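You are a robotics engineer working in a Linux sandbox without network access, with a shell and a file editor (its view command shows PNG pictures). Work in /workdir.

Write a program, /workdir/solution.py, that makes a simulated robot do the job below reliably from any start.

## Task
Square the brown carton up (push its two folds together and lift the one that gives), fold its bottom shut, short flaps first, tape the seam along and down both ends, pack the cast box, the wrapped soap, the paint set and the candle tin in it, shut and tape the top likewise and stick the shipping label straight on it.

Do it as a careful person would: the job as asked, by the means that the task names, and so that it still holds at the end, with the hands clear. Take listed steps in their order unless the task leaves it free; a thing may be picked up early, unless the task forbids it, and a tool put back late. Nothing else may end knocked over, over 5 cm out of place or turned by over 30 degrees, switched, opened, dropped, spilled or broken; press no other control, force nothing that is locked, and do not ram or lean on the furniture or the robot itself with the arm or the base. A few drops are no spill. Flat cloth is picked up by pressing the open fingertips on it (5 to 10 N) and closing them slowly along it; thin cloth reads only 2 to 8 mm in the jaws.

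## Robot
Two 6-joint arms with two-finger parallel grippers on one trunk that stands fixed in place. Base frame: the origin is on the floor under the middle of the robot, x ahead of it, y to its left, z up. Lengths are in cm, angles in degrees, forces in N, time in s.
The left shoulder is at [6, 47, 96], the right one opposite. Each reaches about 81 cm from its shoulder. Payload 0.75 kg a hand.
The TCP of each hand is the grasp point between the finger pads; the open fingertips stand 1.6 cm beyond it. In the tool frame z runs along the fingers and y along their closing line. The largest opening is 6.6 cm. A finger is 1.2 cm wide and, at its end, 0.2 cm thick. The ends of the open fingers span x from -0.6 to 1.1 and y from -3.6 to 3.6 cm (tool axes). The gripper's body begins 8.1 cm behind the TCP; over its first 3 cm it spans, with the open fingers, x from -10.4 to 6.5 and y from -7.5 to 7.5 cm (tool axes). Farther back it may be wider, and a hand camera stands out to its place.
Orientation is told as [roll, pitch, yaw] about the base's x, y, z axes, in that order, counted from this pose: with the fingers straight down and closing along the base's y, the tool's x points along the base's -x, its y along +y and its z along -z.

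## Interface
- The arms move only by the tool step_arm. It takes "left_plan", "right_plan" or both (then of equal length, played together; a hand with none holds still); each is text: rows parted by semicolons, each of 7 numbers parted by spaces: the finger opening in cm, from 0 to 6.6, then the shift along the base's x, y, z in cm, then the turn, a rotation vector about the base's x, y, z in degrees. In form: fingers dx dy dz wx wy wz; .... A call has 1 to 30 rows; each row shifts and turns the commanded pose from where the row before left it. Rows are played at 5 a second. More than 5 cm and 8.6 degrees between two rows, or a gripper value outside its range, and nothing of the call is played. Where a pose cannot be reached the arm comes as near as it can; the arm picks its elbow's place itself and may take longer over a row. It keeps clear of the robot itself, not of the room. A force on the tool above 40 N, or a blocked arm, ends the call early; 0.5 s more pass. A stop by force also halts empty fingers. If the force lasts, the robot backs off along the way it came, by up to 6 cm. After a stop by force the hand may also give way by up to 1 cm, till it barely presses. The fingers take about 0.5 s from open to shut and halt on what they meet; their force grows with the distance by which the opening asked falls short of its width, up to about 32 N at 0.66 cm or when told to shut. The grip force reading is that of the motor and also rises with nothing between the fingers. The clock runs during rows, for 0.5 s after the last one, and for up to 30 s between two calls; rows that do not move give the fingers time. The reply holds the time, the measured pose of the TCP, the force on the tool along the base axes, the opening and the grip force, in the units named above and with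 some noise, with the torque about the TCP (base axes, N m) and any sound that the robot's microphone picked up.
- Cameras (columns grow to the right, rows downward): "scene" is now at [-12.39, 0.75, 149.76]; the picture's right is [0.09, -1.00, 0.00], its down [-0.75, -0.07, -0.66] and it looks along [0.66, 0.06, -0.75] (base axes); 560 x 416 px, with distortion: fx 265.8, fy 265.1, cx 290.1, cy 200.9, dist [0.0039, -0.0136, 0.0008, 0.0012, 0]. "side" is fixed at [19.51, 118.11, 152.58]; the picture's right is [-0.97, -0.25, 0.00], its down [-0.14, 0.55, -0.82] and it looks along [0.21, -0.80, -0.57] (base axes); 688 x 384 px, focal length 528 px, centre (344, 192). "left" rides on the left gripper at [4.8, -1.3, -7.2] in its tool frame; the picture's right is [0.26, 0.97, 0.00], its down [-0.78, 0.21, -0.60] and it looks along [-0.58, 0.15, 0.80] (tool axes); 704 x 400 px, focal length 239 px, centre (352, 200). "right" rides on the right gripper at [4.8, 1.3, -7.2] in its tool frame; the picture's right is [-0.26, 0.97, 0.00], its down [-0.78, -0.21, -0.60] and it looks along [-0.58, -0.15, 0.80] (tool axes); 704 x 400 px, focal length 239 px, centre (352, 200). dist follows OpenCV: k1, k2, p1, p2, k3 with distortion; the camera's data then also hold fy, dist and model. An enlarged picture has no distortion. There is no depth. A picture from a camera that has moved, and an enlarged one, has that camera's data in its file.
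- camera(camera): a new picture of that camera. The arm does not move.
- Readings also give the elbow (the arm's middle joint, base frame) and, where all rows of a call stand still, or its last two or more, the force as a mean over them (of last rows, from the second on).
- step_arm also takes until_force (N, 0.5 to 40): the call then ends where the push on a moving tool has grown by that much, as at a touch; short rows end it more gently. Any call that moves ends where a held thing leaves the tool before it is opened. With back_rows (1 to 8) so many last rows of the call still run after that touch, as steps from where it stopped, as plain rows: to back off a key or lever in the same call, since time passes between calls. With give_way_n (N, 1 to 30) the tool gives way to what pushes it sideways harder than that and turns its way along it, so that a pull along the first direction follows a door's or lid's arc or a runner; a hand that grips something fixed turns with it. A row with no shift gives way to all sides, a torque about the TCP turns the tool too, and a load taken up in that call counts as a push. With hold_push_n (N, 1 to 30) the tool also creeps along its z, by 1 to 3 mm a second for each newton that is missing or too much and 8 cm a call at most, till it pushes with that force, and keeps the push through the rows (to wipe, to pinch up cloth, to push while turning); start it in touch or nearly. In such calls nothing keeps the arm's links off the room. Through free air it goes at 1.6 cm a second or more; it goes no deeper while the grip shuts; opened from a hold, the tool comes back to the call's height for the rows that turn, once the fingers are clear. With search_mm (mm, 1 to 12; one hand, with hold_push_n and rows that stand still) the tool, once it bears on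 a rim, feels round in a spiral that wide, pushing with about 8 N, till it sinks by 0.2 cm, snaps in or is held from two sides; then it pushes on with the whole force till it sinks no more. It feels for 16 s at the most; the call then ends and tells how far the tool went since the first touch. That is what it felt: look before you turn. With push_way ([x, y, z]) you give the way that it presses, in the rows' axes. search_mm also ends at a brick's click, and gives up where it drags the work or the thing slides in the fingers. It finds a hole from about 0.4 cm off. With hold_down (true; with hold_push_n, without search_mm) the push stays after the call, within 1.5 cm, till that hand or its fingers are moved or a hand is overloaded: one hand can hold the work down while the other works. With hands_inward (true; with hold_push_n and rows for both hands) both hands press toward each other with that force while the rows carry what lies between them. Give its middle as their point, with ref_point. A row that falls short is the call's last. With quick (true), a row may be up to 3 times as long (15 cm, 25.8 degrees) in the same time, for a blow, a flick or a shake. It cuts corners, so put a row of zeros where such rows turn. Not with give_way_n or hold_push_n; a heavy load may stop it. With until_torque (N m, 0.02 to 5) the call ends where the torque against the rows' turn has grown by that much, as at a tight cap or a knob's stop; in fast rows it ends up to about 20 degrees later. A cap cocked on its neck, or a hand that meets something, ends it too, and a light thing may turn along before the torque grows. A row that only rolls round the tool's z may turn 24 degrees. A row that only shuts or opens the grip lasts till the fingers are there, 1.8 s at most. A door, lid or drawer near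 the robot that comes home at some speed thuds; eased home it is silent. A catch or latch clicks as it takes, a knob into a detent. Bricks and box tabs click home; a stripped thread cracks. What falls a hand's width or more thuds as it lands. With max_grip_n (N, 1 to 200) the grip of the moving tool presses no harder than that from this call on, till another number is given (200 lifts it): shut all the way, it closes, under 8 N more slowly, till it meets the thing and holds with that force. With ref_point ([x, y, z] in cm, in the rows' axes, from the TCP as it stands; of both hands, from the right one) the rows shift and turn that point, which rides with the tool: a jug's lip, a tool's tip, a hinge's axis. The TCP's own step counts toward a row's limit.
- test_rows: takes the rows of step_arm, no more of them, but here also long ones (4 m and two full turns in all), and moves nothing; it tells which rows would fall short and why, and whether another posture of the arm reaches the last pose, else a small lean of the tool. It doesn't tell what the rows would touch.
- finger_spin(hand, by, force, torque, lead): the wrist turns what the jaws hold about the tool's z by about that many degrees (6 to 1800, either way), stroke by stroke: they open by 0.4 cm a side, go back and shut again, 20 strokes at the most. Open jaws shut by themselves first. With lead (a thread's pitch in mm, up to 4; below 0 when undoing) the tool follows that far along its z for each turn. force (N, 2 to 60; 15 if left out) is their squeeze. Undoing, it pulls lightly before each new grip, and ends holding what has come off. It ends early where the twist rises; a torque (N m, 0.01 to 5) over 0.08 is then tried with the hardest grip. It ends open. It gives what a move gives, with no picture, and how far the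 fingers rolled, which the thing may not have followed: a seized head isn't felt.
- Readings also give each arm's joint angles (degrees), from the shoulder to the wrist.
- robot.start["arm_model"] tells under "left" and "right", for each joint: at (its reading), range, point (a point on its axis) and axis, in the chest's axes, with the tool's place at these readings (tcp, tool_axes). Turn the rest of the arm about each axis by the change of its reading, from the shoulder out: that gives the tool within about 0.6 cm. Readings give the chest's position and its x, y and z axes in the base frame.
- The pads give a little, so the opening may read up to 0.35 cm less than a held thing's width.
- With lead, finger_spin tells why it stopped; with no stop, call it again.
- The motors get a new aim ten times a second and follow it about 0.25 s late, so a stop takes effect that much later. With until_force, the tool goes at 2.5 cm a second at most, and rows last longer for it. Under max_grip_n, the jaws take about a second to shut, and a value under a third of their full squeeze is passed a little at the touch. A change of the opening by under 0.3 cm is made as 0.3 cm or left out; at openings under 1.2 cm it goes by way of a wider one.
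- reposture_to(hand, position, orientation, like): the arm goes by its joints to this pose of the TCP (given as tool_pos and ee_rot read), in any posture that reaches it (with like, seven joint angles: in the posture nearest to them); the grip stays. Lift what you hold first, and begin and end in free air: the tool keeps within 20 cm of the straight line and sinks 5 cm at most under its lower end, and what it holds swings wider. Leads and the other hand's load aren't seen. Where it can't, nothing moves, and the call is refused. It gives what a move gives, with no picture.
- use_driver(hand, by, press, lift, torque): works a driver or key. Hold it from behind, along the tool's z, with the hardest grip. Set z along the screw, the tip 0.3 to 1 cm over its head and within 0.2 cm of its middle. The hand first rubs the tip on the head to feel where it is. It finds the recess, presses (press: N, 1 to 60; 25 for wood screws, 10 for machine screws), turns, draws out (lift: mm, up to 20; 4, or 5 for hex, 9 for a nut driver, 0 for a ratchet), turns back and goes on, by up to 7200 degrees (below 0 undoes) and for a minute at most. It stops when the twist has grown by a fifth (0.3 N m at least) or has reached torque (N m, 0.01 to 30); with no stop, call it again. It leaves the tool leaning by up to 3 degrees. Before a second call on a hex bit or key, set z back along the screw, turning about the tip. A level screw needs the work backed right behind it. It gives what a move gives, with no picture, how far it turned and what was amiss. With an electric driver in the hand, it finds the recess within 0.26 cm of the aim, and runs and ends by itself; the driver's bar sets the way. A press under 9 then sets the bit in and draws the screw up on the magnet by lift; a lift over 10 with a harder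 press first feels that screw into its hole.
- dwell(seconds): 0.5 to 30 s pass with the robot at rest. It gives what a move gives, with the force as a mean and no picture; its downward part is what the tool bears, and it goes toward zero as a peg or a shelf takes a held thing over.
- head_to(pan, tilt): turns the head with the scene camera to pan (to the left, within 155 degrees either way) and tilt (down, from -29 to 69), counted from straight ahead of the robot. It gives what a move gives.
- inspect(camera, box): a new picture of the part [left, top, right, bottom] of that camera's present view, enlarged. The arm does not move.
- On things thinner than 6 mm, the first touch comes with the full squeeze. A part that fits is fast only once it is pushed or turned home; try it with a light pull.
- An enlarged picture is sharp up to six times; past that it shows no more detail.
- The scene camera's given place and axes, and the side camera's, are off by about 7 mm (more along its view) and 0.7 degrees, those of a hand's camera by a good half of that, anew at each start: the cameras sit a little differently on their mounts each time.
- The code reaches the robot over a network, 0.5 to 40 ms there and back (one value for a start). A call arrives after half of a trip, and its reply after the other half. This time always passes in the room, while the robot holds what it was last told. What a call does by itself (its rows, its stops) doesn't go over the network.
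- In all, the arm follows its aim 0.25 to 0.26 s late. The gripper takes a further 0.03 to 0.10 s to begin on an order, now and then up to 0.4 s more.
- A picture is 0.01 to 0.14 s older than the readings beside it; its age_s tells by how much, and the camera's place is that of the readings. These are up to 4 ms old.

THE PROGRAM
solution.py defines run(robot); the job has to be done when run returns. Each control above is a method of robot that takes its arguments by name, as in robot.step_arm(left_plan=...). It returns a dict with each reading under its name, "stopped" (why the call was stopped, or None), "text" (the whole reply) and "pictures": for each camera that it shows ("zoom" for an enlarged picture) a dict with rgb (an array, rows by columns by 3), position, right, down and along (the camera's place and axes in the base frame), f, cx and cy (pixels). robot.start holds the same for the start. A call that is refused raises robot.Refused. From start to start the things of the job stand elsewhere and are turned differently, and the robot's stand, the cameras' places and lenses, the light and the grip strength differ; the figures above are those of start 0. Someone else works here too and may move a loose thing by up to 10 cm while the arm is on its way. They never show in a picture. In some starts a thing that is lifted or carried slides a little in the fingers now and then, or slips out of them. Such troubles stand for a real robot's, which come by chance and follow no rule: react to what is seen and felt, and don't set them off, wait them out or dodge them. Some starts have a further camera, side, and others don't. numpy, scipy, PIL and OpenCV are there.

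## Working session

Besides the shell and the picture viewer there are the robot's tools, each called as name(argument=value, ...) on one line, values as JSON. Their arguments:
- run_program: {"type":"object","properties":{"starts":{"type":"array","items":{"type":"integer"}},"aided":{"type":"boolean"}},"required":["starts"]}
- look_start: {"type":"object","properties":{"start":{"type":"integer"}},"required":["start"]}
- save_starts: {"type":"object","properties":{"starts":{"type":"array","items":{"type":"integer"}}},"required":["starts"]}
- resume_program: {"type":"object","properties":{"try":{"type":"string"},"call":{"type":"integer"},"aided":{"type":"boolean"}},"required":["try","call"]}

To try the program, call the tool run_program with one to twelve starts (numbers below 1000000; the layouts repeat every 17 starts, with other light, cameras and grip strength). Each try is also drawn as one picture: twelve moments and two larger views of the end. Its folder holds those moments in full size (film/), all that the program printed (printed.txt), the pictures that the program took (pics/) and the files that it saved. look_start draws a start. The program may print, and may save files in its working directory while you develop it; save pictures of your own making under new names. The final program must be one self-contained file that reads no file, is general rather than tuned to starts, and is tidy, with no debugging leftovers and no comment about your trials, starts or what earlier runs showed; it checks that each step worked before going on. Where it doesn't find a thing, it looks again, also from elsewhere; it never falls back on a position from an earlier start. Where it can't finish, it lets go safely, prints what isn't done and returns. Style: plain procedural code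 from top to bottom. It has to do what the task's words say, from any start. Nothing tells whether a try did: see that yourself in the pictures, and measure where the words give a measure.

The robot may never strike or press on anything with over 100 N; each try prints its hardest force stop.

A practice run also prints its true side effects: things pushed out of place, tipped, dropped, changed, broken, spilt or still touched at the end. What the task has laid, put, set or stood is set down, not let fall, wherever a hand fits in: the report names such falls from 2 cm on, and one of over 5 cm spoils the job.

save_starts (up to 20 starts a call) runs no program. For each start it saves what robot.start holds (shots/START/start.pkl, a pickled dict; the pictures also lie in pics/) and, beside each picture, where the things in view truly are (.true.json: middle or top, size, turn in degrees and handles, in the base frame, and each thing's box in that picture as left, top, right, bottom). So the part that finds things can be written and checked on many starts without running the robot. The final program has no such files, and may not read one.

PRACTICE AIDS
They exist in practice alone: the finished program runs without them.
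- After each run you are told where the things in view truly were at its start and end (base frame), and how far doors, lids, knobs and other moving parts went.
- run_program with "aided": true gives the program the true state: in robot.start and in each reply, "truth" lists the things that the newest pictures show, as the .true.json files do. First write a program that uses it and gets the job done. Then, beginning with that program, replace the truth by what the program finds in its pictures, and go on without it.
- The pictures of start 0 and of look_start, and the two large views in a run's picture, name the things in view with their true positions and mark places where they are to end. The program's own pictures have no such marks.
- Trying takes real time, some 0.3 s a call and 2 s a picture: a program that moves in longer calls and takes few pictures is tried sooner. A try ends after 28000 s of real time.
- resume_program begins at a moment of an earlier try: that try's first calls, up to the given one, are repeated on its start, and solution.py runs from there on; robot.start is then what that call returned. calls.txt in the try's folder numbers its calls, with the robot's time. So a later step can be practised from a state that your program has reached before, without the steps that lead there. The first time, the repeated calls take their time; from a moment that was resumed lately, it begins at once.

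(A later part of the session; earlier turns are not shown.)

run_program(starts=[340,341,342,343,344,346,347,349,350,351,352,353])

```text
start 340: the program ran to its end; ended at 1035 s after 455 calls; force stops 0; side effects: none; picture: runs/092_start340/film.png
truly, at the start (base frame, cm): brown carton middle [42.9, 10.0, 74.2], turned -78.0 degrees; cast box middle [39.6, 32.8, 75.5], turned -108.0 degrees; brown carton inside top [38.8, 9.1, 81.8], turned -78.0 degrees; wrapped soap middle [47.6, 32.6, 75.3], turned -90.0 degrees; paint set middle [39.3, -26.5, 75.6], turned -86.0 degrees; candle tin middle [38.5, 43.7, 75.8], turned -109.0 degrees; shipping label middle [62.8, 43.6, 81.5], turned -102.0 degrees; brown carton front bottom flap middle [34.4, 8.2, 74.2], turned to 0.0 degrees (shut 90.0, open 0.0); brown carton back bottom flap middle [37.5, -6.5, 75.1], turned to 0.0 degrees (shut 90.0, open 0.0); brown carton left bottom flap middle [34.1, 11.7, 74.8], turned to 0.0 degrees (shut 90.0, open 0.0); brown carton back wall middle [45.9, -4.7, 75.1], turned to 178.0 degrees (shut 90.0, open 0.0); brown carton left wall middle [42.2, 13.4, 74.8], turned to 2.0 degrees (shut 90.0, open 0.0); brown carton front top flap middle [51.3, 11.7, 74.2], turned to 0.0 degrees (shut 90.0, open 0.0); brown carton left top flap middle [50.3, 15.1, 74.8], turned to 0.0 degrees (shut 90.0, open 0.0); brown carton back top flap middle [54.4, -3.0, 75.1], turned to 0.0 degrees (shut 90.0, open 0.0); label feeder middle [65.3, 43.1, 77.7], turned -102.0 degrees
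truly, at the end (base frame, cm): brown carton middle [39.9, -12.9, 79.0], turned 158.0 degrees; cast box middle [44.9, -8.8, 76.2], turned 69.0 degrees; brown carton inside top [42.8, -5.8, 74.8], turned 158.0 degrees; wrapped soap middle [38.8, -7.2, 75.9], turned 69.0 degrees; paint set middle [43.9, -7.7, 79.1], turned 68.0 degrees; candle tin middle [42.4, -0.6, 76.4], turned 110.0 degrees; shipping label middle [44.5, -3.4, 84.0], turned -112.0 degrees; candle jar middle [51.0, -75.5, 77.0], turned -90.0 degrees
truly, parts that move: brown carton front bottom flap turns from 90 (shut) to 0 (open) degrees: 0 at the start, -1.5 to 91.3 on the way, 90 at the end; brown carton back bottom flap turns from 90 (shut) to 0 (open) degrees: 0 at the start, -1.4 to 90.9 on the way, 90 at the end; brown carton left bottom flap turns from 90 (shut) to 0 (open) degrees: 0 at the start, -0.5 to 168.7 on the way, 89.7 at the end; brown carton back wall turns from 90 (shut) to 0 (open) degrees: 178 at the start, 45 to 178 on the way, 91 at the end; brown carton left wall turns from 90 (shut) to 0 (open) degrees: 2 at the start, 2 to 135 on the way, 89 at the end; brown carton front top flap turns from 90 (shut) to 0 (open) degrees: 0 at the start, -2.7 to 90.7 on the way, 90.4 at the end; brown carton left top flap turns from 90 (shut) to 0 (open) degrees: 0 at the start, -1.6 to 161.3 on the way, 94.4 at the end; brown carton back top flap turns from 90 (shut) to 0 (open) degrees: 0 at the start, -112.5 to 90.7 on the way, 90.3 at the end
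Finished.

start 341: the program ran to its end; ended at 921 s after 483 calls; force stops 0; side effects: none; picture: runs/092_start341/film.png
truly, at the start (base frame, cm): brown carton middle [32.7, -12.4, 74.2], turned -61.0 degrees; cast box middle [27.0, 10.8, 75.5], turned -88.0 degrees; brown carton inside top [29.1, -14.4, 81.8], turned -61.0 degrees; wrapped soap middle [37.3, 16.9, 75.3], turned 11.0 degrees; paint set middle [26.4, -44.4, 75.6], turned -85.0 degrees; candle tin middle [26.5, 32.8, 75.8], turned 105.0 degrees; shipping label middle [53.3, 16.7, 81.5], turned -76.0 degrees; brown carton back wall middle [40.0, -25.5, 75.1], turned to 178.0 degrees (shut 90.0, open 0.0); brown carton back bottom flap middle [32.5, -29.7, 75.1], turned to 0.0 degrees (shut 90.0, open 0.0); brown carton right wall middle [41.7, -28.6, 74.4], turned to 2.0 degrees (shut 90.0, open 0.0); brown carton right bottom flap middle [34.5, -32.6, 74.4], turned to -0.0 degrees (shut 90.0, open 0.0); brown carton back top flap middle [47.6, -21.3, 75.1], turned to 0.0 degrees (shut 90.0, open 0.0); brown carton front bottom flap middle [25.2, -16.6, 74.2], turned to 0.0 degrees (shut 90.0, open 0.0); brown carton left wall middle [31.0, -9.3, 74.8], turned to 2.0 degrees (shut 90.0, open 0.0); brown carton left bottom flap middle [23.8, -13.3, 74.8], turned to 0.0 degrees (shut 90.0, open 0.0); brown carton front top flap middle [40.3, -8.2, 74.2], turned to 0.0 degrees (shut 90.0, open 0.0)
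truly, at the end (base frame, cm): brown carton middle [37.0, -19.4, 79.0], turned 166.0 degrees; cast box middle [42.4, -14.4, 76.2], turned -102.0 degrees; brown carton inside top [38.8, -11.9, 74.8], turned 166.0 degrees; wrapped soap middle [35.4, -14.1, 75.9], turned -105.0 degrees; paint set middle [40.5, -13.5, 79.5], turned 77.0 degrees; candle tin middle [37.4, -7.2, 76.5], turned -57.0 degrees; shipping label middle [39.4, -9.3, 84.0], turned -104.0 degrees; red tape gun middle [48.3, -49.4, 76.9], turned 19.0 degrees
truly, parts that move: brown carton back wall turns from 90 (shut) to 0 (open) degrees: 178 at the start, 45 to 178 on the way, 89.1 at the end; brown carton back bottom flap turns from 90 (shut) to 0 (open) degrees: 0 at the start, 0 to 90.2 on the way, 90 at the end; brown carton right wall turns from 90 (shut) to 0 (open) degrees: 2 at the start, 2 to 135 on the way, 90.9 at the end; brown carton right bottom flap turns from 90 (shut) to 0 (open) degrees: -0 at the start, -1.5 to 167.3 on the way, 89.7 at the end; brown carton back top flap turns from 90 (shut) to 0 (open) degrees: 0 at the start, -121.1 to 90.6 on the way, 90.3 at the end; brown carton front bottom flap turns from 90 (shut) to 0 (open) degrees: 0 at the start, 0 to 91 on the way, 90 at the end; brown carton left wall turns from 90 (shut) to 0 (open) degrees: 2 at the start, 2 to 135 on the way, 90.9 at the end; brown carton left bottom flap turns from 90 (shut) to 0 (open) degrees: 0 at the start, -0.7 to 168.3 on the way, 89.7 at the end
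Finished.

start 342: the program ran to its end; ended at 954 s after 455 calls; force stops 0; side effects: none; picture: runs/092_start342/film.png
truly, at the start (base frame, cm): cast box middle [34.3, 25.6, 75.5], turned 50.0 degrees; brown carton inside top [32.3, 4.9, 81.8], turned -102.0 degrees; wrapped soap middle [29.3, 37.9, 75.3], turned -9.0 degrees; paint set middle [22.9, -32.3, 75.6], turned -76.0 degrees; candle tin middle [47.3, 42.6, 75.8], turned 169.0 degrees; shipping label middle [51.3, 21.5, 81.5], turned -95.0 degrees; brown carton back bottom flap middle [24.8, -8.9, 75.1], turned to 0.0 degrees (shut 90.0, open 0.0); label feeder middle [53.9, 21.3, 77.7], turned -95.0 degrees; brown carton back wall middle [33.2, -10.7, 75.1], turned to 178.0 degrees (shut 90.0, open 0.0); brown carton front bottom flap middle [28.0, 5.8, 74.2], turned to 0.0 degrees (shut 90.0, open 0.0); brown carton left bottom flap middle [29.1, 9.1, 74.8], turned to 0.0 degrees (shut 90.0, open 0.0); brown carton left wall middle [37.2, 7.4, 74.8], turned to 2.0 degrees (shut 90.0, open 0.0); brown carton back top flap middle [41.7, -12.5, 75.1], turned to 0.0 degrees (shut 90.0, open 0.0); brown carton front top flap middle [44.8, 2.1, 74.2], turned to 0.0 degrees (shut 90.0, open 0.0); brown carton left top flap middle [45.2, 5.6, 74.8], turned to 0.0 degrees (shut 90.0, open 0.0)
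truly, at the end (base frame, cm): brown carton middle [36.8, -13.6, 79.0], turned 160.0 degrees; cast box middle [42.0, -9.6, 76.2], turned -110.0 degrees; brown carton inside top [39.4, -6.4, 74.8], turned 160.0 degrees; wrapped soap middle [35.6, -7.9, 75.9], turned 70.0 degrees; paint set middle [39.7, -8.0, 79.0], turned 61.0 degrees; candle tin middle [38.5, -1.3, 76.5], turned 32.0 degrees; shipping label middle [40.6, -3.2, 84.0], turned -110.0 degrees; red tape gun middle [42.7, -40.8, 76.9], turned 44.0 degrees; candle jar middle [36.0, -85.5, 77.0], turned -90.0 degrees
truly, parts that move: brown carton back bottom flap turns from 90 (shut) to 0 (open) degrees: 0 at the start, 0 to 91 on the way, 90 at the end; brown carton back wall turns from 90 (shut) to 0 (open) degrees: 178 at the start, 45 to 178 on the way, 89.6 at the end; brown carton front bottom flap turns from 90 (shut) to 0 (open) degrees: 0 at the start, 0 to 91.6 on the way, 90 at the end; brown carton left bottom flap turns from 90 (shut) to 0 (open) degrees: 0 at the start, -0.6 to 169.7 on the way, 89.7 at the end; brown carton left wall turns from 90 (shut) to 0 (open) degrees: 2 at the start, 2 to 135 on the way, 90.4 at the end; brown carton back top flap turns from 90 (shut) to 0 (open) degrees: 0 at the start, -119.2 to 90.8 on the way, 90.3 at the end; brown carton front top flap turns from 90 (shut) to 0 (open) degrees: 0 at the start, -1.7 to 90.9 on the way, 90.2 at the end; brown carton left top flap turns from 90 (shut) to 0 (open) degrees: 0 at the start, -1.5 to 137.8 on the way, 90 at the end
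Finished.

start 343: the program ran to its end; ended at 1463 s after 740 calls; force stops 1, the hardest at 49 N; side effects: none; picture: runs/092_start343/film.png
truly, at the start (base frame, cm): brown carton middle [39.5, -15.3, 74.2], turned -64.0 degrees; cast box middle [30.8, 26.5, 75.5], turned 46.0 degrees; brown carton inside top [35.7, -17.2, 81.8], turned -64.0 degrees; wrapped soap middle [28.6, 10.8, 75.3], turned -73.0 degrees; paint set middle [23.4, -33.4, 75.6], turned -103.0 degrees; candle tin middle [41.3, 27.5, 75.8], turned -148.0 degrees; shipping label middle [40.7, 11.0, 81.5], turned -126.0 degrees; label feeder middle [42.8, 9.5, 77.7], turned -126.0 degrees; brown carton left bottom flap middle [30.5, -15.7, 74.8], turned to 0.0 degrees (shut 90.0, open 0.0); brown carton front bottom flap middle [31.7, -19.1, 74.2], turned to 0.0 degrees (shut 90.0, open 0.0); brown carton left wall middle [37.9, -12.2, 74.8], turned to 2.0 degrees (shut 90.0, open 0.0); brown carton left top flap middle [45.4, -8.6, 74.8], turned to 0.0 degrees (shut 90.0, open 0.0); brown carton back bottom flap middle [38.2, -32.6, 75.1], turned to 0.0 degrees (shut 90.0, open 0.0); brown carton back wall middle [46.0, -28.8, 75.1], turned to 178.0 degrees (shut 90.0, open 0.0); brown carton front top flap middle [47.2, -11.6, 74.2], turned to 0.0 degrees (shut 90.0, open 0.0); brown carton right bottom flap middle [40.1, -35.6, 74.4], turned to -0.0 degrees (shut 90.0, open 0.0)
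truly, at the end (base frame, cm): brown carton middle [28.3, -14.9, 79.0], turned 117.0 degrees; cast box middle [35.3, -14.2, 76.1], turned 29.0 degrees; brown carton inside top [35.1, -11.4, 74.8], turned 117.0 degrees; wrapped soap middle [30.8, -10.4, 75.9], turned -151.0 degrees; paint set middle [32.9, -12.7, 79.0], turned -160.0 degrees; candle tin middle [36.9, -6.8, 76.5], turned 56.0 degrees; shipping label middle [39.9, -12.6, 89.2], turned -142.0 degrees; red tape gun middle [44.3, -56.7, 76.9], turned 37.0 degrees
truly, parts that move: brown carton left bottom flap turns from 90 (shut) to 0 (open) degrees: 0 at the start, -1.1 to 170.1 on the way, 89.7 at the end; brown carton front bottom flap turns from 90 (shut) to 0 (open) degrees: 0 at the start, 0 to 90.6 on the way, 90 at the end; brown carton left wall turns from 90 (shut) to 0 (open) degrees: 2 at the start, 2 to 135 on the way, 88.3 at the end; brown carton left top flap turns from 90 (shut) to 0 (open) degrees: 0 at the start, -1.5 to 137.9 on the way, 84.9 at the end; brown carton back bottom flap turns from 90 (shut) to 0 (open) degrees: 0 at the start, 0 to 90.5 on the way, 90 at the end; brown carton back wall turns from 90 (shut) to 0 (open) degrees: 178 at the start, 45 to 178 on the way, 91.7 at the end; brown carton front top flap turns from 90 (shut) to 0 (open) degrees: 0 at the start, -6.8 to 8.9 on the way, -1.2 at the end; brown carton right bottom flap turns from 90 (shut) to 0 (open) degrees: -0 at the start, -1.6 to 166.9 on the way, 89.7 at the end
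Finished, but the tape may have gaps, but the label may not lie straight on the carton.

start 344: the program ran to its end; ended at 1002 s after 489 calls; force stops 1, the hardest at 40 N; side effects: none; picture: runs/092_start344/film.png
truly, at the start (base frame, cm): brown carton middle [40.8, 8.0, 74.2], turned -90.0 degrees; cast box middle [24.0, 23.3, 75.5], turned 106.0 degrees; brown carton inside top [36.5, 7.9, 81.8], turned -90.0 degrees; wrapped soap middle [35.8, 27.4, 75.3], turned 7.0 degrees; paint set middle [23.6, -24.6, 75.6], turned -79.0 degrees; candle tin middle [38.9, 36.7, 75.8], turned 101.0 degrees; shipping label middle [52.5, 25.1, 81.5], turned -91.0 degrees; brown carton back bottom flap middle [32.2, -7.1, 75.1], turned to 0.0 degrees (shut 90.0, open 0.0); brown carton front bottom flap middle [32.1, 7.9, 74.2], turned to 0.0 degrees (shut 90.0, open 0.0); brown carton left bottom flap middle [32.5, 11.4, 74.8], turned to 0.0 degrees (shut 90.0, open 0.0); brown carton back wall middle [40.9, -7.0, 75.1], turned to 178.0 degrees (shut 90.0, open 0.0); brown carton left wall middle [40.7, 11.5, 74.8], turned to 2.0 degrees (shut 90.0, open 0.0); label feeder middle [55.1, 25.0, 77.7], turned -91.0 degrees; brown carton back top flap middle [49.5, -7.0, 75.1], turned to 0.0 degrees (shut 90.0, open 0.0); brown carton front top flap middle [49.4, 8.0, 74.2], turned to 0.0 degrees (shut 90.0, open 0.0); brown carton left top flap middle [49.0, 11.5, 74.8], turned to 0.0 degrees (shut 90.0, open 0.0)
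truly, at the end (base frame, cm): brown carton middle [36.6, -13.8, 79.0], turned 162.0 degrees; cast box middle [41.7, -9.8, 76.2], turned 70.0 degrees; brown carton inside top [38.9, -6.5, 74.8], turned 162.0 degrees; wrapped soap middle [35.4, -8.0, 75.9], turned -108.0 degrees; paint set middle [39.6, -8.0, 79.0], turned 64.0 degrees; candle tin middle [37.8, -1.7, 76.5], turned -8.0 degrees; shipping label middle [39.8, -3.3, 84.0], turned -107.0 degrees; candle jar middle [36.0, -80.5, 77.0], turned -90.0 degrees; red tape gun middle [43.0, -32.8, 76.9], turned 38.0 degrees; candle jar middle [45.5, -80.5, 77.0], turned -90.0 degrees
truly, parts that move: brown carton back bottom flap turns from 90 (shut) to 0 (open) degrees: 0 at the start, -0.1 to 90.8 on the way, 90 at the end; brown carton front bottom flap turns from 90 (shut) to 0 (open) degrees: 0 at the start, 0 to 91.2 on the way, 90 at the end; brown carton left bottom flap turns from 90 (shut) to 0 (open) degrees: 0 at the start, -1.1 to 169 on the way, 89.7 at the end; brown carton back wall turns from 90 (shut) to 0 (open) degrees: 178 at the start, 45 to 178 on the way, 89.1 at the end; brown carton left wall turns from 90 (shut) to 0 (open) degrees: 2 at the start, 2 to 135 on the way, 90.9 at the end; brown carton back top flap turns from 90 (shut) to 0 (open) degrees: 0 at the start, -121.5 to 90.6 on the way, 90.3 at the end; brown carton front top flap turns from 90 (shut) to 0 (open) degrees: 0 at the start, -1.1 to 90.8 on the way, 89.9 at the end; brown carton left top flap turns from 90 (shut) to 0 (open) degrees: 0 at the start, -1.5 to 137.7 on the way, 90 at the end
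Finished.

start 346: the program ran to its end; ended at 886 s after 425 calls; force stops 1, the hardest at 52 N; side effects: none; picture: runs/092_start346/film.png
truly, at the start (base frame, cm): cast box middle [30.8, 13.7, 75.5], turned 31.0 degrees; brown carton inside top [31.3, -2.5, 81.8], turned -90.0 degrees; wrapped soap middle [27.8, 37.5, 75.3], turned 164.0 degrees; paint set middle [24.5, -37.0, 75.6], turned -88.0 degrees; candle tin middle [42.7, 35.5, 75.8], turned -21.0 degrees; shipping label middle [47.5, 23.0, 81.5], turned -90.0 degrees; label feeder middle [50.1, 23.0, 77.7], turned -90.0 degrees; brown carton back wall middle [35.5, -17.5, 75.1], turned to 178.0 degrees (shut 90.0, open 0.0); brown carton left wall middle [35.5, 1.0, 74.8], turned to 2.0 degrees (shut 90.0, open 0.0); brown carton back bottom flap middle [26.9, -17.5, 75.1], turned to 0.0 degrees (shut 90.0, open 0.0); brown carton front bottom flap middle [26.9, -2.5, 74.2], turned to 0.0 degrees (shut 90.0, open 0.0); brown carton left bottom flap middle [27.3, 1.0, 74.8], turned to 0.0 degrees (shut 90.0, open 0.0); brown carton back top flap middle [44.1, -17.5, 75.1], turned to 0.0 degrees (shut 90.0, open 0.0); brown carton front top flap middle [44.1, -2.5, 74.2], turned to 0.0 degrees (shut 90.0, open 0.0); brown carton left top flap middle [43.7, 1.0, 74.8], turned to 0.0 degrees (shut 90.0, open 0.0); leaflet middle [72.9, -10.0, 87.3], turned -90.0 degrees
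truly, at the end (base frame, cm): brown carton middle [36.5, -14.1, 79.0], turned 161.0 degrees; cast box middle [41.2, -9.5, 76.1], turned -109.0 degrees; brown carton inside top [38.9, -6.8, 74.8], turned 161.0 degrees; wrapped soap middle [35.4, -8.5, 75.9], turned -113.0 degrees; paint set middle [39.8, -8.2, 79.1], turned -111.0 degrees; candle tin middle [37.6, -1.8, 76.5], turned -131.0 degrees; shipping label middle [39.8, -3.8, 83.9], turned -108.0 degrees; red tape gun middle [43.1, -45.7, 76.9], turned 37.0 degrees
truly, parts that move: brown carton back wall turns from 90 (shut) to 0 (open) degrees: 178 at the start, 45 to 178 on the way, 91 at the end; brown carton left wall turns from 90 (shut) to 0 (open) degrees: 2 at the start, 2 to 135 on the way, 89 at the end; brown carton back bottom flap turns from 90 (shut) to 0 (open) degrees: 0 at the start, 0 to 90.8 on the way, 90 at the end; brown carton front bottom flap turns from 90 (shut) to 0 (open) degrees: 0 at the start, 0 to 91.2 on the way, 90 at the end; brown carton left bottom flap turns from 90 (shut) to 0 (open) degrees: 0 at the start, -1 to 169.1 on the way, 89.7 at the end; brown carton back top flap turns from 90 (shut) to 0 (open) degrees: 0 at the start, -121.1 to 90.8 on the way, 90.8 at the end; brown carton front top flap turns from 90 (shut) to 0 (open) degrees: 0 at the start, -1.3 to 91.1 on the way, 90.9 at the end; brown carton left top flap turns from 90 (shut) to 0 (open) degrees: 0 at the start, -1.5 to 168.2 on the way, 102 at the end
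Finished.

start 347: the program ran to its end; ended at 1197 s after 561 calls; force stops 1, the hardest at 40 N; side effects: none; picture: runs/092_start347/film.png
truly, at the start (base frame, cm): brown carton middle [31.8, -5.5, 74.2], turned -94.0 degrees; cast box middle [25.9, 20.0, 75.5], turned -113.0 degrees; brown carton inside top [27.6, -5.2, 81.8], turned -94.0 degrees; wrapped soap middle [37.6, 21.9, 75.3], turned 90.0 degrees; paint set middle [29.0, -36.6, 75.6], turned -65.0 degrees; candle tin middle [28.1, 34.4, 75.8], turned 0.0 degrees; shipping label middle [51.4, 22.3, 81.5], turned -62.0 degrees; brown carton back wall middle [30.8, -20.4, 75.1], turned to 178.0 degrees (shut 90.0, open 0.0); brown carton back top flap middle [39.5, -21.0, 75.1], turned to 0.0 degrees (shut 90.0, open 0.0); brown carton left wall middle [32.0, -2.0, 74.8], turned to 2.0 degrees (shut 90.0, open 0.0); brown carton front top flap middle [40.4, -6.0, 74.2], turned to 0.0 degrees (shut 90.0, open 0.0); brown carton back bottom flap middle [22.2, -19.9, 75.1], turned to 0.0 degrees (shut 90.0, open 0.0); brown carton left top flap middle [40.3, -2.5, 74.8], turned to 0.0 degrees (shut 90.0, open 0.0); brown carton front bottom flap middle [23.2, -4.9, 74.2], turned to 0.0 degrees (shut 90.0, open 0.0); brown carton left bottom flap middle [23.8, -1.4, 74.8], turned to 0.0 degrees (shut 90.0, open 0.0); label feeder middle [53.7, 23.5, 77.7], turned -62.0 degrees
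truly, at the end (base frame, cm): brown carton middle [35.9, -17.3, 79.0], turned 165.0 degrees; cast box middle [40.2, -12.6, 76.1], turned -105.0 degrees; brown carton inside top [37.9, -9.9, 74.8], turned 165.0 degrees; wrapped soap middle [34.2, -11.8, 75.9], turned 76.0 degrees; paint set middle [38.6, -11.6, 79.1], turned -108.0 degrees; candle tin middle [36.4, -4.8, 76.4], turned -168.0 degrees; shipping label middle [38.1, -6.7, 84.0], turned -105.0 degrees; red tape gun middle [53.2, -46.3, 76.9], turned 15.0 degrees
truly, parts that move: brown carton back wall turns from 90 (shut) to 0 (open) degrees: 178 at the start, 45 to 178 on the way, 90.9 at the end; brown carton back top flap turns from 90 (shut) to 0 (open) degrees: 0 at the start, -116.3 to 90.8 on the way, 90.7 at the end; brown carton left wall turns from 90 (shut) to 0 (open) degrees: 2 at the start, 2 to 135 on the way, 89.1 at the end; brown carton front top flap turns from 90 (shut) to 0 (open) degrees: 0 at the start, -0.9 to 91.1 on the way, 90.5 at the end; brown carton back bottom flap turns from 90 (shut) to 0 (open) degrees: 0 at the start, 0 to 90.8 on the way, 90 at the end; brown carton left top flap turns from 90 (shut) to 0 (open) degrees: 0 at the start, -1.5 to 170.5 on the way, 100.2 at the end; brown carton front bottom flap turns from 90 (shut) to 0 (open) degrees: 0 at the start, 0 to 91 on the way, 90 at the end; brown carton left bottom flap turns from 90 (shut) to 0 (open) degrees: 0 at the start, -1.6 to 168.6 on the way, 89.7 at the end
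Finished.

start 349: the program ran to its end; ended at 869 s after 435 calls; force stops 0; side effects: none; picture: runs/092_start349/film.png
truly, at the start (base frame, cm): brown carton middle [32.2, -0.5, 74.2], turned -78.0 degrees; cast box middle [23.1, 18.2, 75.5], turned -88.0 degrees; brown carton inside top [28.1, -1.4, 81.8], turned -78.0 degrees; wrapped soap middle [42.0, 16.7, 75.3], turned 92.0 degrees; paint set middle [23.8, -37.0, 75.6], turned -84.0 degrees; candle tin middle [28.8, 30.3, 75.8], turned 69.0 degrees; shipping label middle [53.0, 25.3, 81.5], turned -118.0 degrees; label feeder middle [55.3, 24.1, 77.7], turned -118.0 degrees; brown carton back wall middle [35.5, -15.1, 75.1], turned to 178.0 degrees (shut 90.0, open 0.0); brown carton left top flap middle [39.5, 4.7, 74.8], turned to 0.0 degrees (shut 90.0, open 0.0); brown carton back bottom flap middle [27.0, -17.0, 75.1], turned to 0.0 degrees (shut 90.0, open 0.0); brown carton right wall middle [36.2, -18.6, 74.4], turned to 2.0 degrees (shut 90.0, open 0.0); brown carton left wall middle [31.5, 2.9, 74.8], turned to 2.0 degrees (shut 90.0, open 0.0); brown carton back top flap middle [43.9, -13.3, 75.1], turned to 0.0 degrees (shut 90.0, open 0.0); brown carton right bottom flap middle [28.2, -20.4, 74.4], turned to -0.0 degrees (shut 90.0, open 0.0); brown carton right top flap middle [44.3, -16.8, 74.4], turned to -0.0 degrees (shut 90.0, open 0.0)
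truly, at the end (base frame, cm): brown carton middle [36.5, -13.6, 79.0], turned 162.0 degrees; cast box middle [42.0, -9.0, 76.2], turned -109.0 degrees; brown carton inside top [38.9, -6.3, 74.8], turned 162.0 degrees; wrapped soap middle [35.5, -8.0, 75.9], turned 72.0 degrees; paint set middle [39.4, -8.1, 79.0], turned -111.0 degrees; candle tin middle [38.0, -1.0, 76.4], turned -66.0 degrees; shipping label middle [40.7, -3.4, 84.0], turned -108.0 degrees; red tape gun middle [45.2, -48.8, 76.9], turned 42.0 degrees
truly, parts that move: brown carton back wall turns from 90 (shut) to 0 (open) degrees: 178 at the start, 45 to 178 on the way, 89.8 at the end; brown carton left top flap turns from 90 (shut) to 0 (open) degrees: 0 at the start, -2 to 137.8 on the way, 89.9 at the end; brown carton back bottom flap turns from 90 (shut) to 0 (open) degrees: 0 at the start, -1.3 to 90.5 on the way, 90 at the end; brown carton right wall turns from 90 (shut) to 0 (open) degrees: 2 at the start, 2 to 135 on the way, 90.2 at the end; brown carton left wall turns from 90 (shut) to 0 (open) degrees: 2 at the start, 2 to 135 on the way, 90.2 at the end; brown carton back top flap turns from 90 (shut) to 0 (open) degrees: 0 at the start, -116.8 to 90.5 on the way, 90 at the end; brown carton right bottom flap turns from 90 (shut) to 0 (open) degrees: -0 at the start, -2.1 to 168.2 on the way, 89.7 at the end; brown carton right top flap turns from 90 (shut) to 0 (open) degrees: -0 at the start, -0 to 169.7 on the way, 98.7 at the end
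Finished.

start 350: the program ran to its end; ended at 701 s after 355 calls; force stops 0; side effects: none; picture: runs/092_start350/film.png
truly, at the start (base frame, cm): cast box middle [30.4, 16.9, 75.5], turned -149.0 degrees; brown carton inside top [25.1, -18.1, 81.8], turned -68.0 degrees; wrapped soap middle [34.8, 6.1, 75.3], turned 45.0 degrees; paint set middle [22.0, -46.4, 75.6], turned -85.0 degrees; candle tin middle [38.5, 31.1, 75.8], turned 73.0 degrees; shipping label middle [49.3, 10.4, 81.5], turned -72.0 degrees; label feeder middle [51.8, 11.2, 77.7], turned -72.0 degrees; brown carton left top flap middle [35.3, -10.1, 74.8], turned to 0.0 degrees (shut 90.0, open 0.0); brown carton front top flap middle [37.0, -13.2, 74.2], turned to 0.0 degrees (shut 90.0, open 0.0); brown carton left wall middle [27.7, -13.3, 74.8], turned to 2.0 degrees (shut 90.0, open 0.0); brown carton back wall middle [34.7, -30.4, 75.1], turned to 178.0 degrees (shut 90.0, open 0.0); brown carton back top flap middle [42.7, -27.1, 75.1], turned to 0.0 degrees (shut 90.0, open 0.0); brown carton back bottom flap middle [26.7, -33.6, 75.1], turned to 0.0 degrees (shut 90.0, open 0.0); brown carton left bottom flap middle [20.0, -16.4, 74.8], turned to 0.0 degrees (shut 90.0, open 0.0); brown carton front bottom flap middle [21.0, -19.8, 74.2], turned to 0.0 degrees (shut 90.0, open 0.0); leaflet middle [69.1, -23.7, 87.3], turned -94.0 degrees
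truly, at the end (base frame, cm): brown carton middle [32.1, -10.0, 79.0], turned 180.0 degrees; cast box middle [35.2, -3.6, 76.2], turned -90.0 degrees; brown carton inside top [32.1, -2.3, 74.8], turned 180.0 degrees; wrapped soap middle [28.6, -4.9, 76.0], turned 90.0 degrees; paint set middle [20.8, -46.5, 75.6], turned -88.0 degrees; candle tin middle [29.1, 1.9, 76.5], turned -17.0 degrees; shipping label middle [49.3, 10.4, 81.5], turned -72.0 degrees; red tape gun middle [45.4, -58.1, 76.9], turned 16.0 degrees
truly, parts that move: brown carton left top flap turns from 90 (shut) to 0 (open) degrees: 0 at the start, -1.6 to 0.7 on the way, -1.4 at the end; brown carton front top flap turns from 90 (shut) to 0 (open) degrees: 0 at the start, -1.2 to 1.9 on the way, -0.5 at the end; brown carton left wall turns from 90 (shut) to 0 (open) degrees: 2 at the start, 2 to 135 on the way, 87.4 at the end; brown carton back wall turns from 90 (shut) to 0 (open) degrees: 178 at the start, 45 to 178 on the way, 92.6 at the end; brown carton back top flap turns from 90 (shut) to 0 (open) degrees: 0 at the start, -117.6 to 1.4 on the way, -59.2 at the end; brown carton back bottom flap turns from 90 (shut) to 0 (open) degrees: 0 at the start, -1.5 to 90.5 on the way, 89.8 at the end; brown carton left bottom flap turns from 90 (shut) to 0 (open) degrees: 0 at the start, -0.7 to 169.2 on the way, 89.9 at the end; brown carton front bottom flap turns from 90 (shut) to 0 (open) degrees: 0 at the start, -0.2 to 90.6 on the way, 90.2 at the end
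Stopped: max() iterable argument is empty. Not done: packing, shutting and taping the top, sticking the label on.

start 351: the program ran to its end; ended at 884 s after 442 calls; force stops 0; side effects: none; picture: runs/092_start351/film.png
truly, at the start (base frame, cm): brown carton middle [36.7, 6.3, 74.2], turned -86.0 degrees; cast box middle [25.5, 25.1, 75.5], turned -113.0 degrees; brown carton inside top [32.5, 6.0, 81.8], turned -86.0 degrees; wrapped soap middle [35.7, 46.4, 75.3], turned -97.0 degrees; paint set middle [23.5, -31.2, 75.6], turned -77.0 degrees; candle tin middle [42.9, 34.3, 75.8], turned 36.0 degrees; shipping label middle [55.2, 29.6, 81.5], turned -72.0 degrees; brown carton front bottom flap middle [28.1, 5.6, 74.2], turned to 0.0 degrees (shut 90.0, open 0.0); brown carton left bottom flap middle [28.2, 9.2, 74.8], turned to 0.0 degrees (shut 90.0, open 0.0); brown carton back bottom flap middle [29.2, -9.3, 75.1], turned to 0.0 degrees (shut 90.0, open 0.0); brown carton left wall middle [36.4, 9.8, 74.8], turned to 2.0 degrees (shut 90.0, open 0.0); brown carton back wall middle [37.8, -8.6, 75.1], turned to 178.0 degrees (shut 90.0, open 0.0); brown carton front top flap middle [45.3, 7.0, 74.2], turned to 0.0 degrees (shut 90.0, open 0.0); brown carton left top flap middle [44.6, 10.5, 74.8], turned to 0.0 degrees (shut 90.0, open 0.0); brown carton back top flap middle [46.4, -8.0, 75.1], turned to 0.0 degrees (shut 90.0, open 0.0); label feeder middle [57.6, 30.4, 77.7], turned -72.0 degrees
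truly, at the end (base frame, cm): brown carton middle [36.3, -14.1, 79.0], turned 162.0 degrees; cast box middle [41.4, -9.5, 76.2], turned -110.0 degrees; brown carton inside top [38.6, -6.8, 74.8], turned 162.0 degrees; wrapped soap middle [34.9, -8.9, 75.9], turned 71.0 degrees; paint set middle [39.7, -8.3, 79.1], turned 66.0 degrees; candle tin middle [37.7, -2.1, 76.4], turned -69.0 degrees; shipping label middle [39.0, -3.9, 84.0], turned -108.0 degrees; red tape gun middle [43.5, -39.0, 76.9], turned 25.0 degrees; candle jar middle [36.0, -80.5, 77.0], turned -90.0 degrees; candle jar middle [45.5, -80.5, 77.0], turned -90.0 degrees
truly, parts that move: brown carton front bottom flap turns from 90 (shut) to 0 (open) degrees: 0 at the start, 0 to 90.9 on the way, 90 at the end; brown carton left bottom flap turns from 90 (shut) to 0 (open) degrees: 0 at the start, -1.1 to 169.9 on the way, 89.7 at the end; brown carton back bottom flap turns from 90 (shut) to 0 (open) degrees: 0 at the start, 0 to 90.8 on the way, 90 at the end; brown carton left wall turns from 90 (shut) to 0 (open) degrees: 2 at the start, 2 to 135 on the way, 90.8 at the end; brown carton back wall turns from 90 (shut) to 0 (open) degrees: 178 at the start, 45 to 178 on the way, 89.2 at the end; brown carton front top flap turns from 90 (shut) to 0 (open) degrees: 0 at the start, -1.2 to 90.7 on the way, 90.2 at the end; brown carton left top flap turns from 90 (shut) to 0 (open) degrees: 0 at the start, -1.5 to 137.8 on the way, 89.9 at the end; brown carton back top flap turns from 90 (shut) to 0 (open) degrees: 0 at the start, -116.6 to 90.5 on the way, 90 at the end
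Finished.

start 352: the program ran to its end; ended at 850 s after 398 calls; force stops 0; side effects: none; picture: runs/092_start352/film.png
truly, at the start (base frame, cm): brown carton middle [35.4, -4.7, 74.2], turned -70.0 degrees; cast box middle [30.7, 17.3, 75.5], turned 102.0 degrees; brown carton inside top [31.4, -6.2, 81.8], turned -70.0 degrees; wrapped soap middle [39.7, 15.3, 75.3], turned -71.0 degrees; paint set middle [27.2, -38.6, 75.6], turned -92.0 degrees; candle tin middle [54.2, 14.5, 75.8], turned -126.0 degrees; shipping label middle [37.6, 32.4, 81.5], turned -91.0 degrees; brown carton back bottom flap middle [32.4, -21.8, 75.1], turned to 0.0 degrees (shut 90.0, open 0.0); brown carton back wall middle [40.5, -18.8, 75.1], turned to 178.0 degrees (shut 90.0, open 0.0); brown carton front bottom flap middle [27.3, -7.7, 74.2], turned to 0.0 degrees (shut 90.0, open 0.0); brown carton left bottom flap middle [26.4, -4.3, 74.8], turned to 0.0 degrees (shut 90.0, open 0.0); brown carton left wall middle [34.2, -1.4, 74.8], turned to 2.0 degrees (shut 90.0, open 0.0); label feeder middle [40.2, 32.3, 77.7], turned -91.0 degrees; brown carton back top flap middle [48.6, -15.9, 75.1], turned to 0.0 degrees (shut 90.0, open 0.0); brown carton left top flap middle [41.9, 1.4, 74.8], turned to 0.0 degrees (shut 90.0, open 0.0); brown carton front top flap middle [43.5, -1.8, 74.2], turned to 0.0 degrees (shut 90.0, open 0.0)
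truly, at the end (base frame, cm): brown carton middle [36.9, -15.6, 79.0], turned 166.0 degrees; cast box middle [41.5, -10.9, 76.2], turned 75.0 degrees; brown carton inside top [38.7, -8.1, 74.8], turned 166.0 degrees; wrapped soap middle [35.2, -10.4, 75.9], turned -104.0 degrees; paint set middle [40.0, -9.9, 79.1], turned -105.0 degrees; candle tin middle [37.3, -3.6, 76.5], turned 132.0 degrees; shipping label middle [39.9, -5.4, 84.0], turned -105.0 degrees; label feeder middle [40.3, 32.3, 77.7], turned -91.0 degrees; red tape gun middle [49.5, -47.9, 76.9], turned 19.0 degrees
truly, parts that move: brown carton back bottom flap turns from 90 (shut) to 0 (open) degrees: 0 at the start, 0 to 90.8 on the way, 90 at the end; brown carton back wall turns from 90 (shut) to 0 (open) degrees: 178 at the start, 45 to 178 on the way, 89.4 at the end; brown carton front bottom flap turns from 90 (shut) to 0 (open) degrees: 0 at the start, 0 to 91.1 on the way, 90 at the end; brown carton left bottom flap turns from 90 (shut) to 0 (open) degrees: 0 at the start, -1.7 to 166.8 on the way, 89.7 at the end; brown carton left wall turns from 90 (shut) to 0 (open) degrees: 2 at the start, 2 to 135 on the way, 90.6 at the end; brown carton back top flap turns from 90 (shut) to 0 (open) degrees: 0 at the start, -118.4 to 90.7 on the way, 90.3 at the end; brown carton left top flap turns from 90 (shut) to 0 (open) degrees: 0 at the start, -2.4 to 137.9 on the way, 90 at the end; brown carton front top flap turns from 90 (shut) to 0 (open) degrees: 0 at the start, -1.4 to 90.8 on the way, 90.3 at the end
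Finished.

start 353: the program ran to its end; ended at 824 s after 407 calls; force stops 0; side effects: none; picture: runs/092_start353/film.png
truly, at the start (base frame, cm): brown carton middle [35.5, -2.5, 74.2], turned -90.0 degrees; cast box middle [29.9, 22.9, 75.5], turned 5.0 degrees; brown carton inside top [31.3, -2.5, 81.8], turned -90.0 degrees; wrapped soap middle [34.5, 34.6, 75.3], turned -89.0 degrees; paint set middle [24.5, -37.0, 75.6], turned -88.0 degrees; candle tin middle [45.2, 33.5, 75.8], turned -12.0 degrees; shipping label middle [47.5, 23.0, 81.5], turned -90.0 degrees; label feeder middle [50.1, 23.0, 77.7], turned -90.0 degrees; brown carton left bottom flap middle [27.3, 1.0, 74.8], turned to 0.0 degrees (shut 90.0, open 0.0); brown carton front bottom flap middle [26.9, -2.5, 74.2], turned to 0.0 degrees (shut 90.0, open 0.0); brown carton left wall middle [35.5, 1.0, 74.8], turned to 2.0 degrees (shut 90.0, open 0.0); brown carton back bottom flap middle [26.9, -17.5, 75.1], turned to 0.0 degrees (shut 90.0, open 0.0); brown carton back wall middle [35.5, -17.5, 75.1], turned to 178.0 degrees (shut 90.0, open 0.0); brown carton right bottom flap middle [27.3, -21.0, 74.4], turned to -0.0 degrees (shut 90.0, open 0.0); brown carton left top flap middle [43.7, 1.0, 74.8], turned to 0.0 degrees (shut 90.0, open 0.0); brown carton front top flap middle [44.1, -2.5, 74.2], turned to 0.0 degrees (shut 90.0, open 0.0)
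truly, at the end (base frame, cm): brown carton middle [37.2, -14.8, 79.0], turned 163.0 degrees; cast box middle [42.2, -9.8, 76.2], turned 71.0 degrees; brown carton inside top [39.4, -7.5, 74.8], turned 163.0 degrees; wrapped soap middle [35.9, -8.7, 75.9], turned -108.0 degrees; paint set middle [40.5, -9.4, 79.1], turned -109.0 degrees; candle tin middle [38.6, -2.5, 76.4], turned 154.0 degrees; shipping label middle [40.6, -5.0, 84.0], turned -107.0 degrees; red tape gun middle [43.1, -44.7, 76.9], turned 35.0 degrees
truly, parts that move: brown carton left bottom flap turns from 90 (shut) to 0 (open) degrees: 0 at the start, -2.1 to 167.1 on the way, 89.7 at the end; brown carton front bottom flap turns from 90 (shut) to 0 (open) degrees: 0 at the start, 0 to 90.9 on the way, 90 at the end; brown carton left wall turns from 90 (shut) to 0 (open) degrees: 2 at the start, 2 to 135 on the way, 90.7 at the end; brown carton back bottom flap turns from 90 (shut) to 0 (open) degrees: 0 at the start, 0 to 90.8 on the way, 90 at the end; brown carton back wall turns from 90 (shut) to 0 (open) degrees: 178 at the start, 45 to 178 on the way, 89.3 at the end; brown carton right bottom flap turns from 90 (shut) to 0 (open) degrees: -0 at the start, -2.1 to 163.4 on the way, 89.7 at the end; brown carton left top flap turns from 90 (shut) to 0 (open) degrees: 0 at the start, -1.5 to 137.7 on the way, 89.9 at the end; brown carton front top flap turns from 90 (shut) to 0 (open) degrees: 0 at the start, -1.1 to 90.8 on the way, 90.2 at the end
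Finished.
```

```bash
cd /workdir; cp solution.py dev/final_092.py; ls runs/092_start343; ls runs/092_start343/pics | wc -l; head -5 runs/092_start343/calls.txt | cut -c1-300; cat dev/src/70_flaps.py
```

```text
calls.txt
film
film.png
pics
printed.txt
solution.py
346
1 1.4 s head_to
2 1.4 s camera
3 3.5 s step_arm
4 3.6 s inspect
5 3.6 s inspect
# ---------------------------------------------------------------- the standing carton
# Its place has u toward the robot and v to the right. Flap angles count inward from upright.
BOTTOM_UP, UPRIGHT = 90.85, 83.4  # heights of the short flaps' hinges
STANDING = sheet(22.6, 15.6, (TABLE + 0.5, TABLE + 9.5))


def carton_shape(angles):
    shape = [("brown", cuboid(22.4, 15.5, TABLE, angles["hinge"] + 0.45))]
    for name, axis, side in (("short", 0, 1), ("short", 0, -1), ("left", 1, -1), ("right", 1, 1)):
        c, s = cos_sin(angles[name])
        if c > 0.3:
            corners = np.array([(side * ((11.15, 7.7)[axis] - r * s), w * (7.4, 11.0)[axis], angles["hinge"] + 0.35 * axis + r * c)
                                for r in (-2, FLAP) for w in (-1, 1)])
            shape.append(("brown", corners[:, (axis, 1 - axis, 2)]))
    return shape


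def carton_block(place):
    corners = np.vstack([corners for _, corners in carton_shape(S.flaps)])
    low, high = corners.min(axis=0), corners.max(axis=0)
    return across(place, (low[1] + high[1]) / 2), 11.3, (high[1] - low[1]) / 2, high[2]


def note_carton(place=None, **flaps):
    S.flaps.update(flaps)
    S.carton = S.carton if place is None else np.array(place, float)
    S.blocks["carton"], S.standing = carton_block(S.carton), True


def find_carton(cm, degrees):
    place, fit = locate(view(spot(S.carton, 0, 0, TABLE + 9), 17 + cm), carton_shape(S.flaps), S.carton, cm, degrees)
    log('  carton', place, true_carton(place), '%.2f' % fit, flaps())  #dev
    return place, fit


def follow_carton():
    """Look how far the carton has slid under the hands."""
    place, fit = find_carton(2, 6)
    if fit > 0.7:
        note_carton(place)


def see_carton(*other_flaps):
    """Look for the carton with the hands out of the way, first where and as it should be."""
    park()
    found = []
    for cm, degrees in ((3, 8), (14, 45), (20, 90)):
        picture = view(spot(S.carton, 0, 0, TABLE + 10), 18 + cm)
        for angles in (S.flaps, *[S.flaps | other for other in other_flaps]):
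            found.append((*locate(picture, carton_shape(angles), S.carton, cm, degrees), angles))
            log('  carton', found[-1][0], true_carton(found[-1][0]), '%.2f' % found[-1][1], *list(angles.values())[1:], flaps())  #dev
        place, fit, angles = max(found, key=lambda one: one[1])
        if fit > 0.88:
            break
    if fit < 0.75:
        raise Trouble("the carton does not stand as it should")
    note_carton(place, **angles)
    check_things()


def moved(a, b):
    return np.hypot(*(a - b)[:2]) > 1.3 or abs(wrap(a[2] - b[2], 180)) > 5


def come_to_carton(poses_at):
    """Bring the hands to poses at the carton and look again from there, as it may have been moved meanwhile."""
    before = S.carton
    travel(**poses_at(before))
    if moved(find_carton(11, 15)[0], before):
        see_carton()
        travel(**poses_at(S.carton))


def pinching(place, up=0):
    """The right hand on the right flap; but a carton that is open at both ends shears, and takes a hand on each short flap."""
    if S.flaps["hinge"] == UPRIGHT or S.flaps["short"] > 80:
        return {"right": (spot(place, 0, HALF_WIDTH, S.flaps["hinge"] + 4.2 + up), lean(place[2] + 180, 90))}
    hands = {}
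    for h, s in SIDE.items():
        for dip in range(70, 111, 8):
            hands[h] = spot(place, s * HALF_LENGTH, 0, BOTTOM_UP + 3 + up), lean(place[2] + 90 * s, dip)
            if stretch(h, hands[h]) < 58.5:
                break
    return hands


def way_room(place, least):
    """The room for shifting the carton to a place."""
    way = np.linspace(S.carton, place, 6)
    return least_of(least, lambda: place[0] - S.table_x[0] - 7, lambda: floor_room(STANDING, way[2:]) + 0.5,
                    lambda: slack([pinching(p, 1) for p in way[2::3]] + [pinching(place, 6.5)], least))


def shift_carton(place, meanwhile=None):
    """Take the carton to a place: two hands carry it, one slides it."""
    hands = list(pinching(place))
    if "left" not in hands:
        park("left")
    S.width.update({h: OPEN for h in hands})
    come_to_carton(lambda p: pinching(p, 6.5))
    move(**pinching(S.carton), cm=1.5)
    for h in hands:
        jaws(force=12 if h == "left" else 22, **{h: 0})  # the left pads give where the hands' dips change unlike
    st('pinched', *hands)  #dev
    way = [pinching(p, 1.2 * (len(hands) - 1)) for p in np.linspace(S.carton, place, 9)]
    press(**per_hand(way + [pinching(place)]), cm=1, degrees=4)
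    st('shifted', *hands)  #dev
    note_carton(place)
    if meanwhile:
        meanwhile()
    jaws(**{h: 4 for h in hands})
    move(**pinching(place, 6.5), cm=2)
    see_carton()


def place_for(room_of, headings):
    """A place where some work has room and to which the carton can be slid."""
    options = [(0, S.carton)] + [(0.7 + 0.3 * cost, place) for cost, place in places_near(S.carton, headings)]
    return choose(options, lambda place, least: least_of(least, lambda: room_of(place, least), lambda: way_room(place, least)))[0]


def bring_carton(room_of, headings):
    for _ in range(3):
        place = place_for(room_of, headings)
        if not moved(place, S.carton):
            return
        shift_carton(place)


# ---------------------------------------------------------------- folding the flaps
def at_short_flaps(place, angle, reach_out=3.4):
    """Open hands astride the end walls, the inner fingers on the short flaps."""
    c, s = cos_sin(angle)
    radius = np.interp(angle, (60, 130), (5.5, 4.5))
    return {h: (spot(place, side * (HALF_LENGTH - radius * s + reach_out), 1.5 * side, S.flaps["hinge"] + radius * c),
                lean(place[2] + 90 * side, 76)) for h, side in SIDE.items()}


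def over_long_flap(angle):
    """Distance from the seam and height of a fingertip on a long flap."""
    c, s = cos_sin(angle)
    gap = 0.2 + 0.85 * abs(cos_sin(angle - 45)[1])
    return HALF_WIDTH - 6 * s + gap * c, S.flaps["hinge"] + 0.35 + 6 * c + gap * s


def at_long_flap(place, h, angle):
    v, z = over_long_flap(angle)
    return spot(place, 0, -SIDE[h] * v, z), lean(place[2] + 90 * SIDE[h], 45)


def bracing(place):
    return spot(place, 0, -8.4, UPRIGHT - 1), lean(place[2] + 90, 45)


def holding_seam(place, angle):
    """The left hand at the near end, one finger on the left flap; when that is shut the other is on the right one."""
    v, z = over_long_flap(angle)
    return spot(place, 7.5, 1.6 - v, z), lean(place[2] + 180, 55)


def folding_room(place, least):
    steps = [{h: at_long_flap(place, h, angle) for h in HANDS} for angle in (105, 40, -25)]
    steps += [at_short_flaps(place, angle) for angle in (-20, 130)] + [{"left": holding_seam(place, a)} for a in (20, 105)]
    return slack(steps, least - 0.5) + 0.5


def crease_short_flaps(first):
    """Fold both short flaps in from an angle and pinch them against the end walls, so that they stay down."""
    S.width.update(left=OPEN, right=OPEN)
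    come_to_carton(lambda place: raised(at_short_flaps(place, first), 6))
    swept = (move(**at_short_flaps(S.carton, first), cm=1.5)
             and press(**per_hand([at_short_flaps(S.carton, angle) for angle in range(first + 10, 131, 10)]), cm=1.1)
             and max(np.linalg.norm(behind(h)) for h in HANDS) < 1.5)
    st('130')  #dev
    if swept:
        for width, reach_out in ((4.5, 2.6), (2.6, 2.8), (1, 3.0)):
            S.width.update(left=width, right=width)
            press(**raised(at_short_flaps(S.carton, 130, reach_out), -0.5), cm=0.2, max_grip_n=20)
        ask("dwell", seconds=3)
        st('creased')  #dev
        S.width.update(left=OPEN, right=OPEN)
        press(**raised(at_short_flaps(S.carton, 130, 1.8), -0.3), cm=0.3, max_grip_n=200)
    move(**raised(at_short_flaps(S.carton, 130, 1.8), 14), cm=1.8)
    note_carton(short=95 if swept else 40)
    return swept


def fold_long_flaps():
    """Fold both long flaps and leave the left hand on the seam; tells whether they have come down."""
    def arc(h, first=-25):
        return [at_long_flap(S.carton, h, angle) for angle in (*range(first, 106, 10), 108)]

    def outside(place):
        return {h: shifted(at_long_flap(place, h, min(-25, S.flaps[h] - 20)), rz(place[2]) @ (0, -2.5 * SIDE[h], 1)) for h in HANDS}

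    S.width.update(left=OPEN, right=OPEN)
    come_to_carton(outside)
    if S.flaps["hinge"] == UPRIGHT:  # the spread flap is too soft to stand against the other one
        move(left=bracing(S.carton), right=arc("right")[0], cm=1.2)
        press(right=arc("right"), cm=1.1)
        st('right', pos=True)  #dev
        press(left=arc("left", -45), cm=1.1)
    else:
        move(**{h: arc(h)[0] for h in HANDS}, cm=1.2)
        press(**{h: arc(h) for h in HANDS}, cm=1.1)
    st('long', pos=True)  #dev
    if max(abs(where(h)[0][2] - S.flaps["hinge"] - 0.9) for h in HANDS) > 0.9:
        press(*[[at_long_flap(S.carton, h, angle) for angle in range(90, -1, -15)] for h in HANDS], cm=1.5)
        lift(6, *HANDS)
        note_carton(short=70, left=10, right=10)
        return False
    press(left=[at_long_flap(S.carton, "left", angle) for angle in range(90, -1, -10)], cm=1.3)
    S.width["left"] = 3.2
    move(left=[shifted(S.goal["left"], rz(S.carton[2]) @ (2, -3, 5)), shifted(holding_seam(S.carton, 10), 5 * UP),
               holding_seam(S.carton, 10)])
    press(left=[holding_seam(S.carton, angle) for angle in range(20, 111, 10)], cm=1)
    move(right=shifted(where("right"), rz(S.carton[2]) @ (0, 5, 7)), cm=1.5)
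    st('held', 'left', pos=True)  #dev
    if where("left")[0][2] > S.flaps["hinge"] + 1.9:
        back_off({"left": 9 * UP})
        note_carton(left=50, right=50)
        return False
    note_carton(left=90, right=90)
    S.busy = {"left"}
    follow_carton()
    return True


def fold_shut(room_of):
    for first in (-20, -40, -40, -40):
        if max(S.flaps["left"], S.flaps["right"]) < 30:
            bring_carton(room_of, range(145, 176, 5))
        if (S.flaps["short"] > 80 or crease_short_flaps(first)) and fold_long_flaps():
            return
        see_carton({"short": 0}, {"left": 0, "right": 0}, {"left": 50, "right": 50})
    raise Trouble("the flaps do not fold shut")
```

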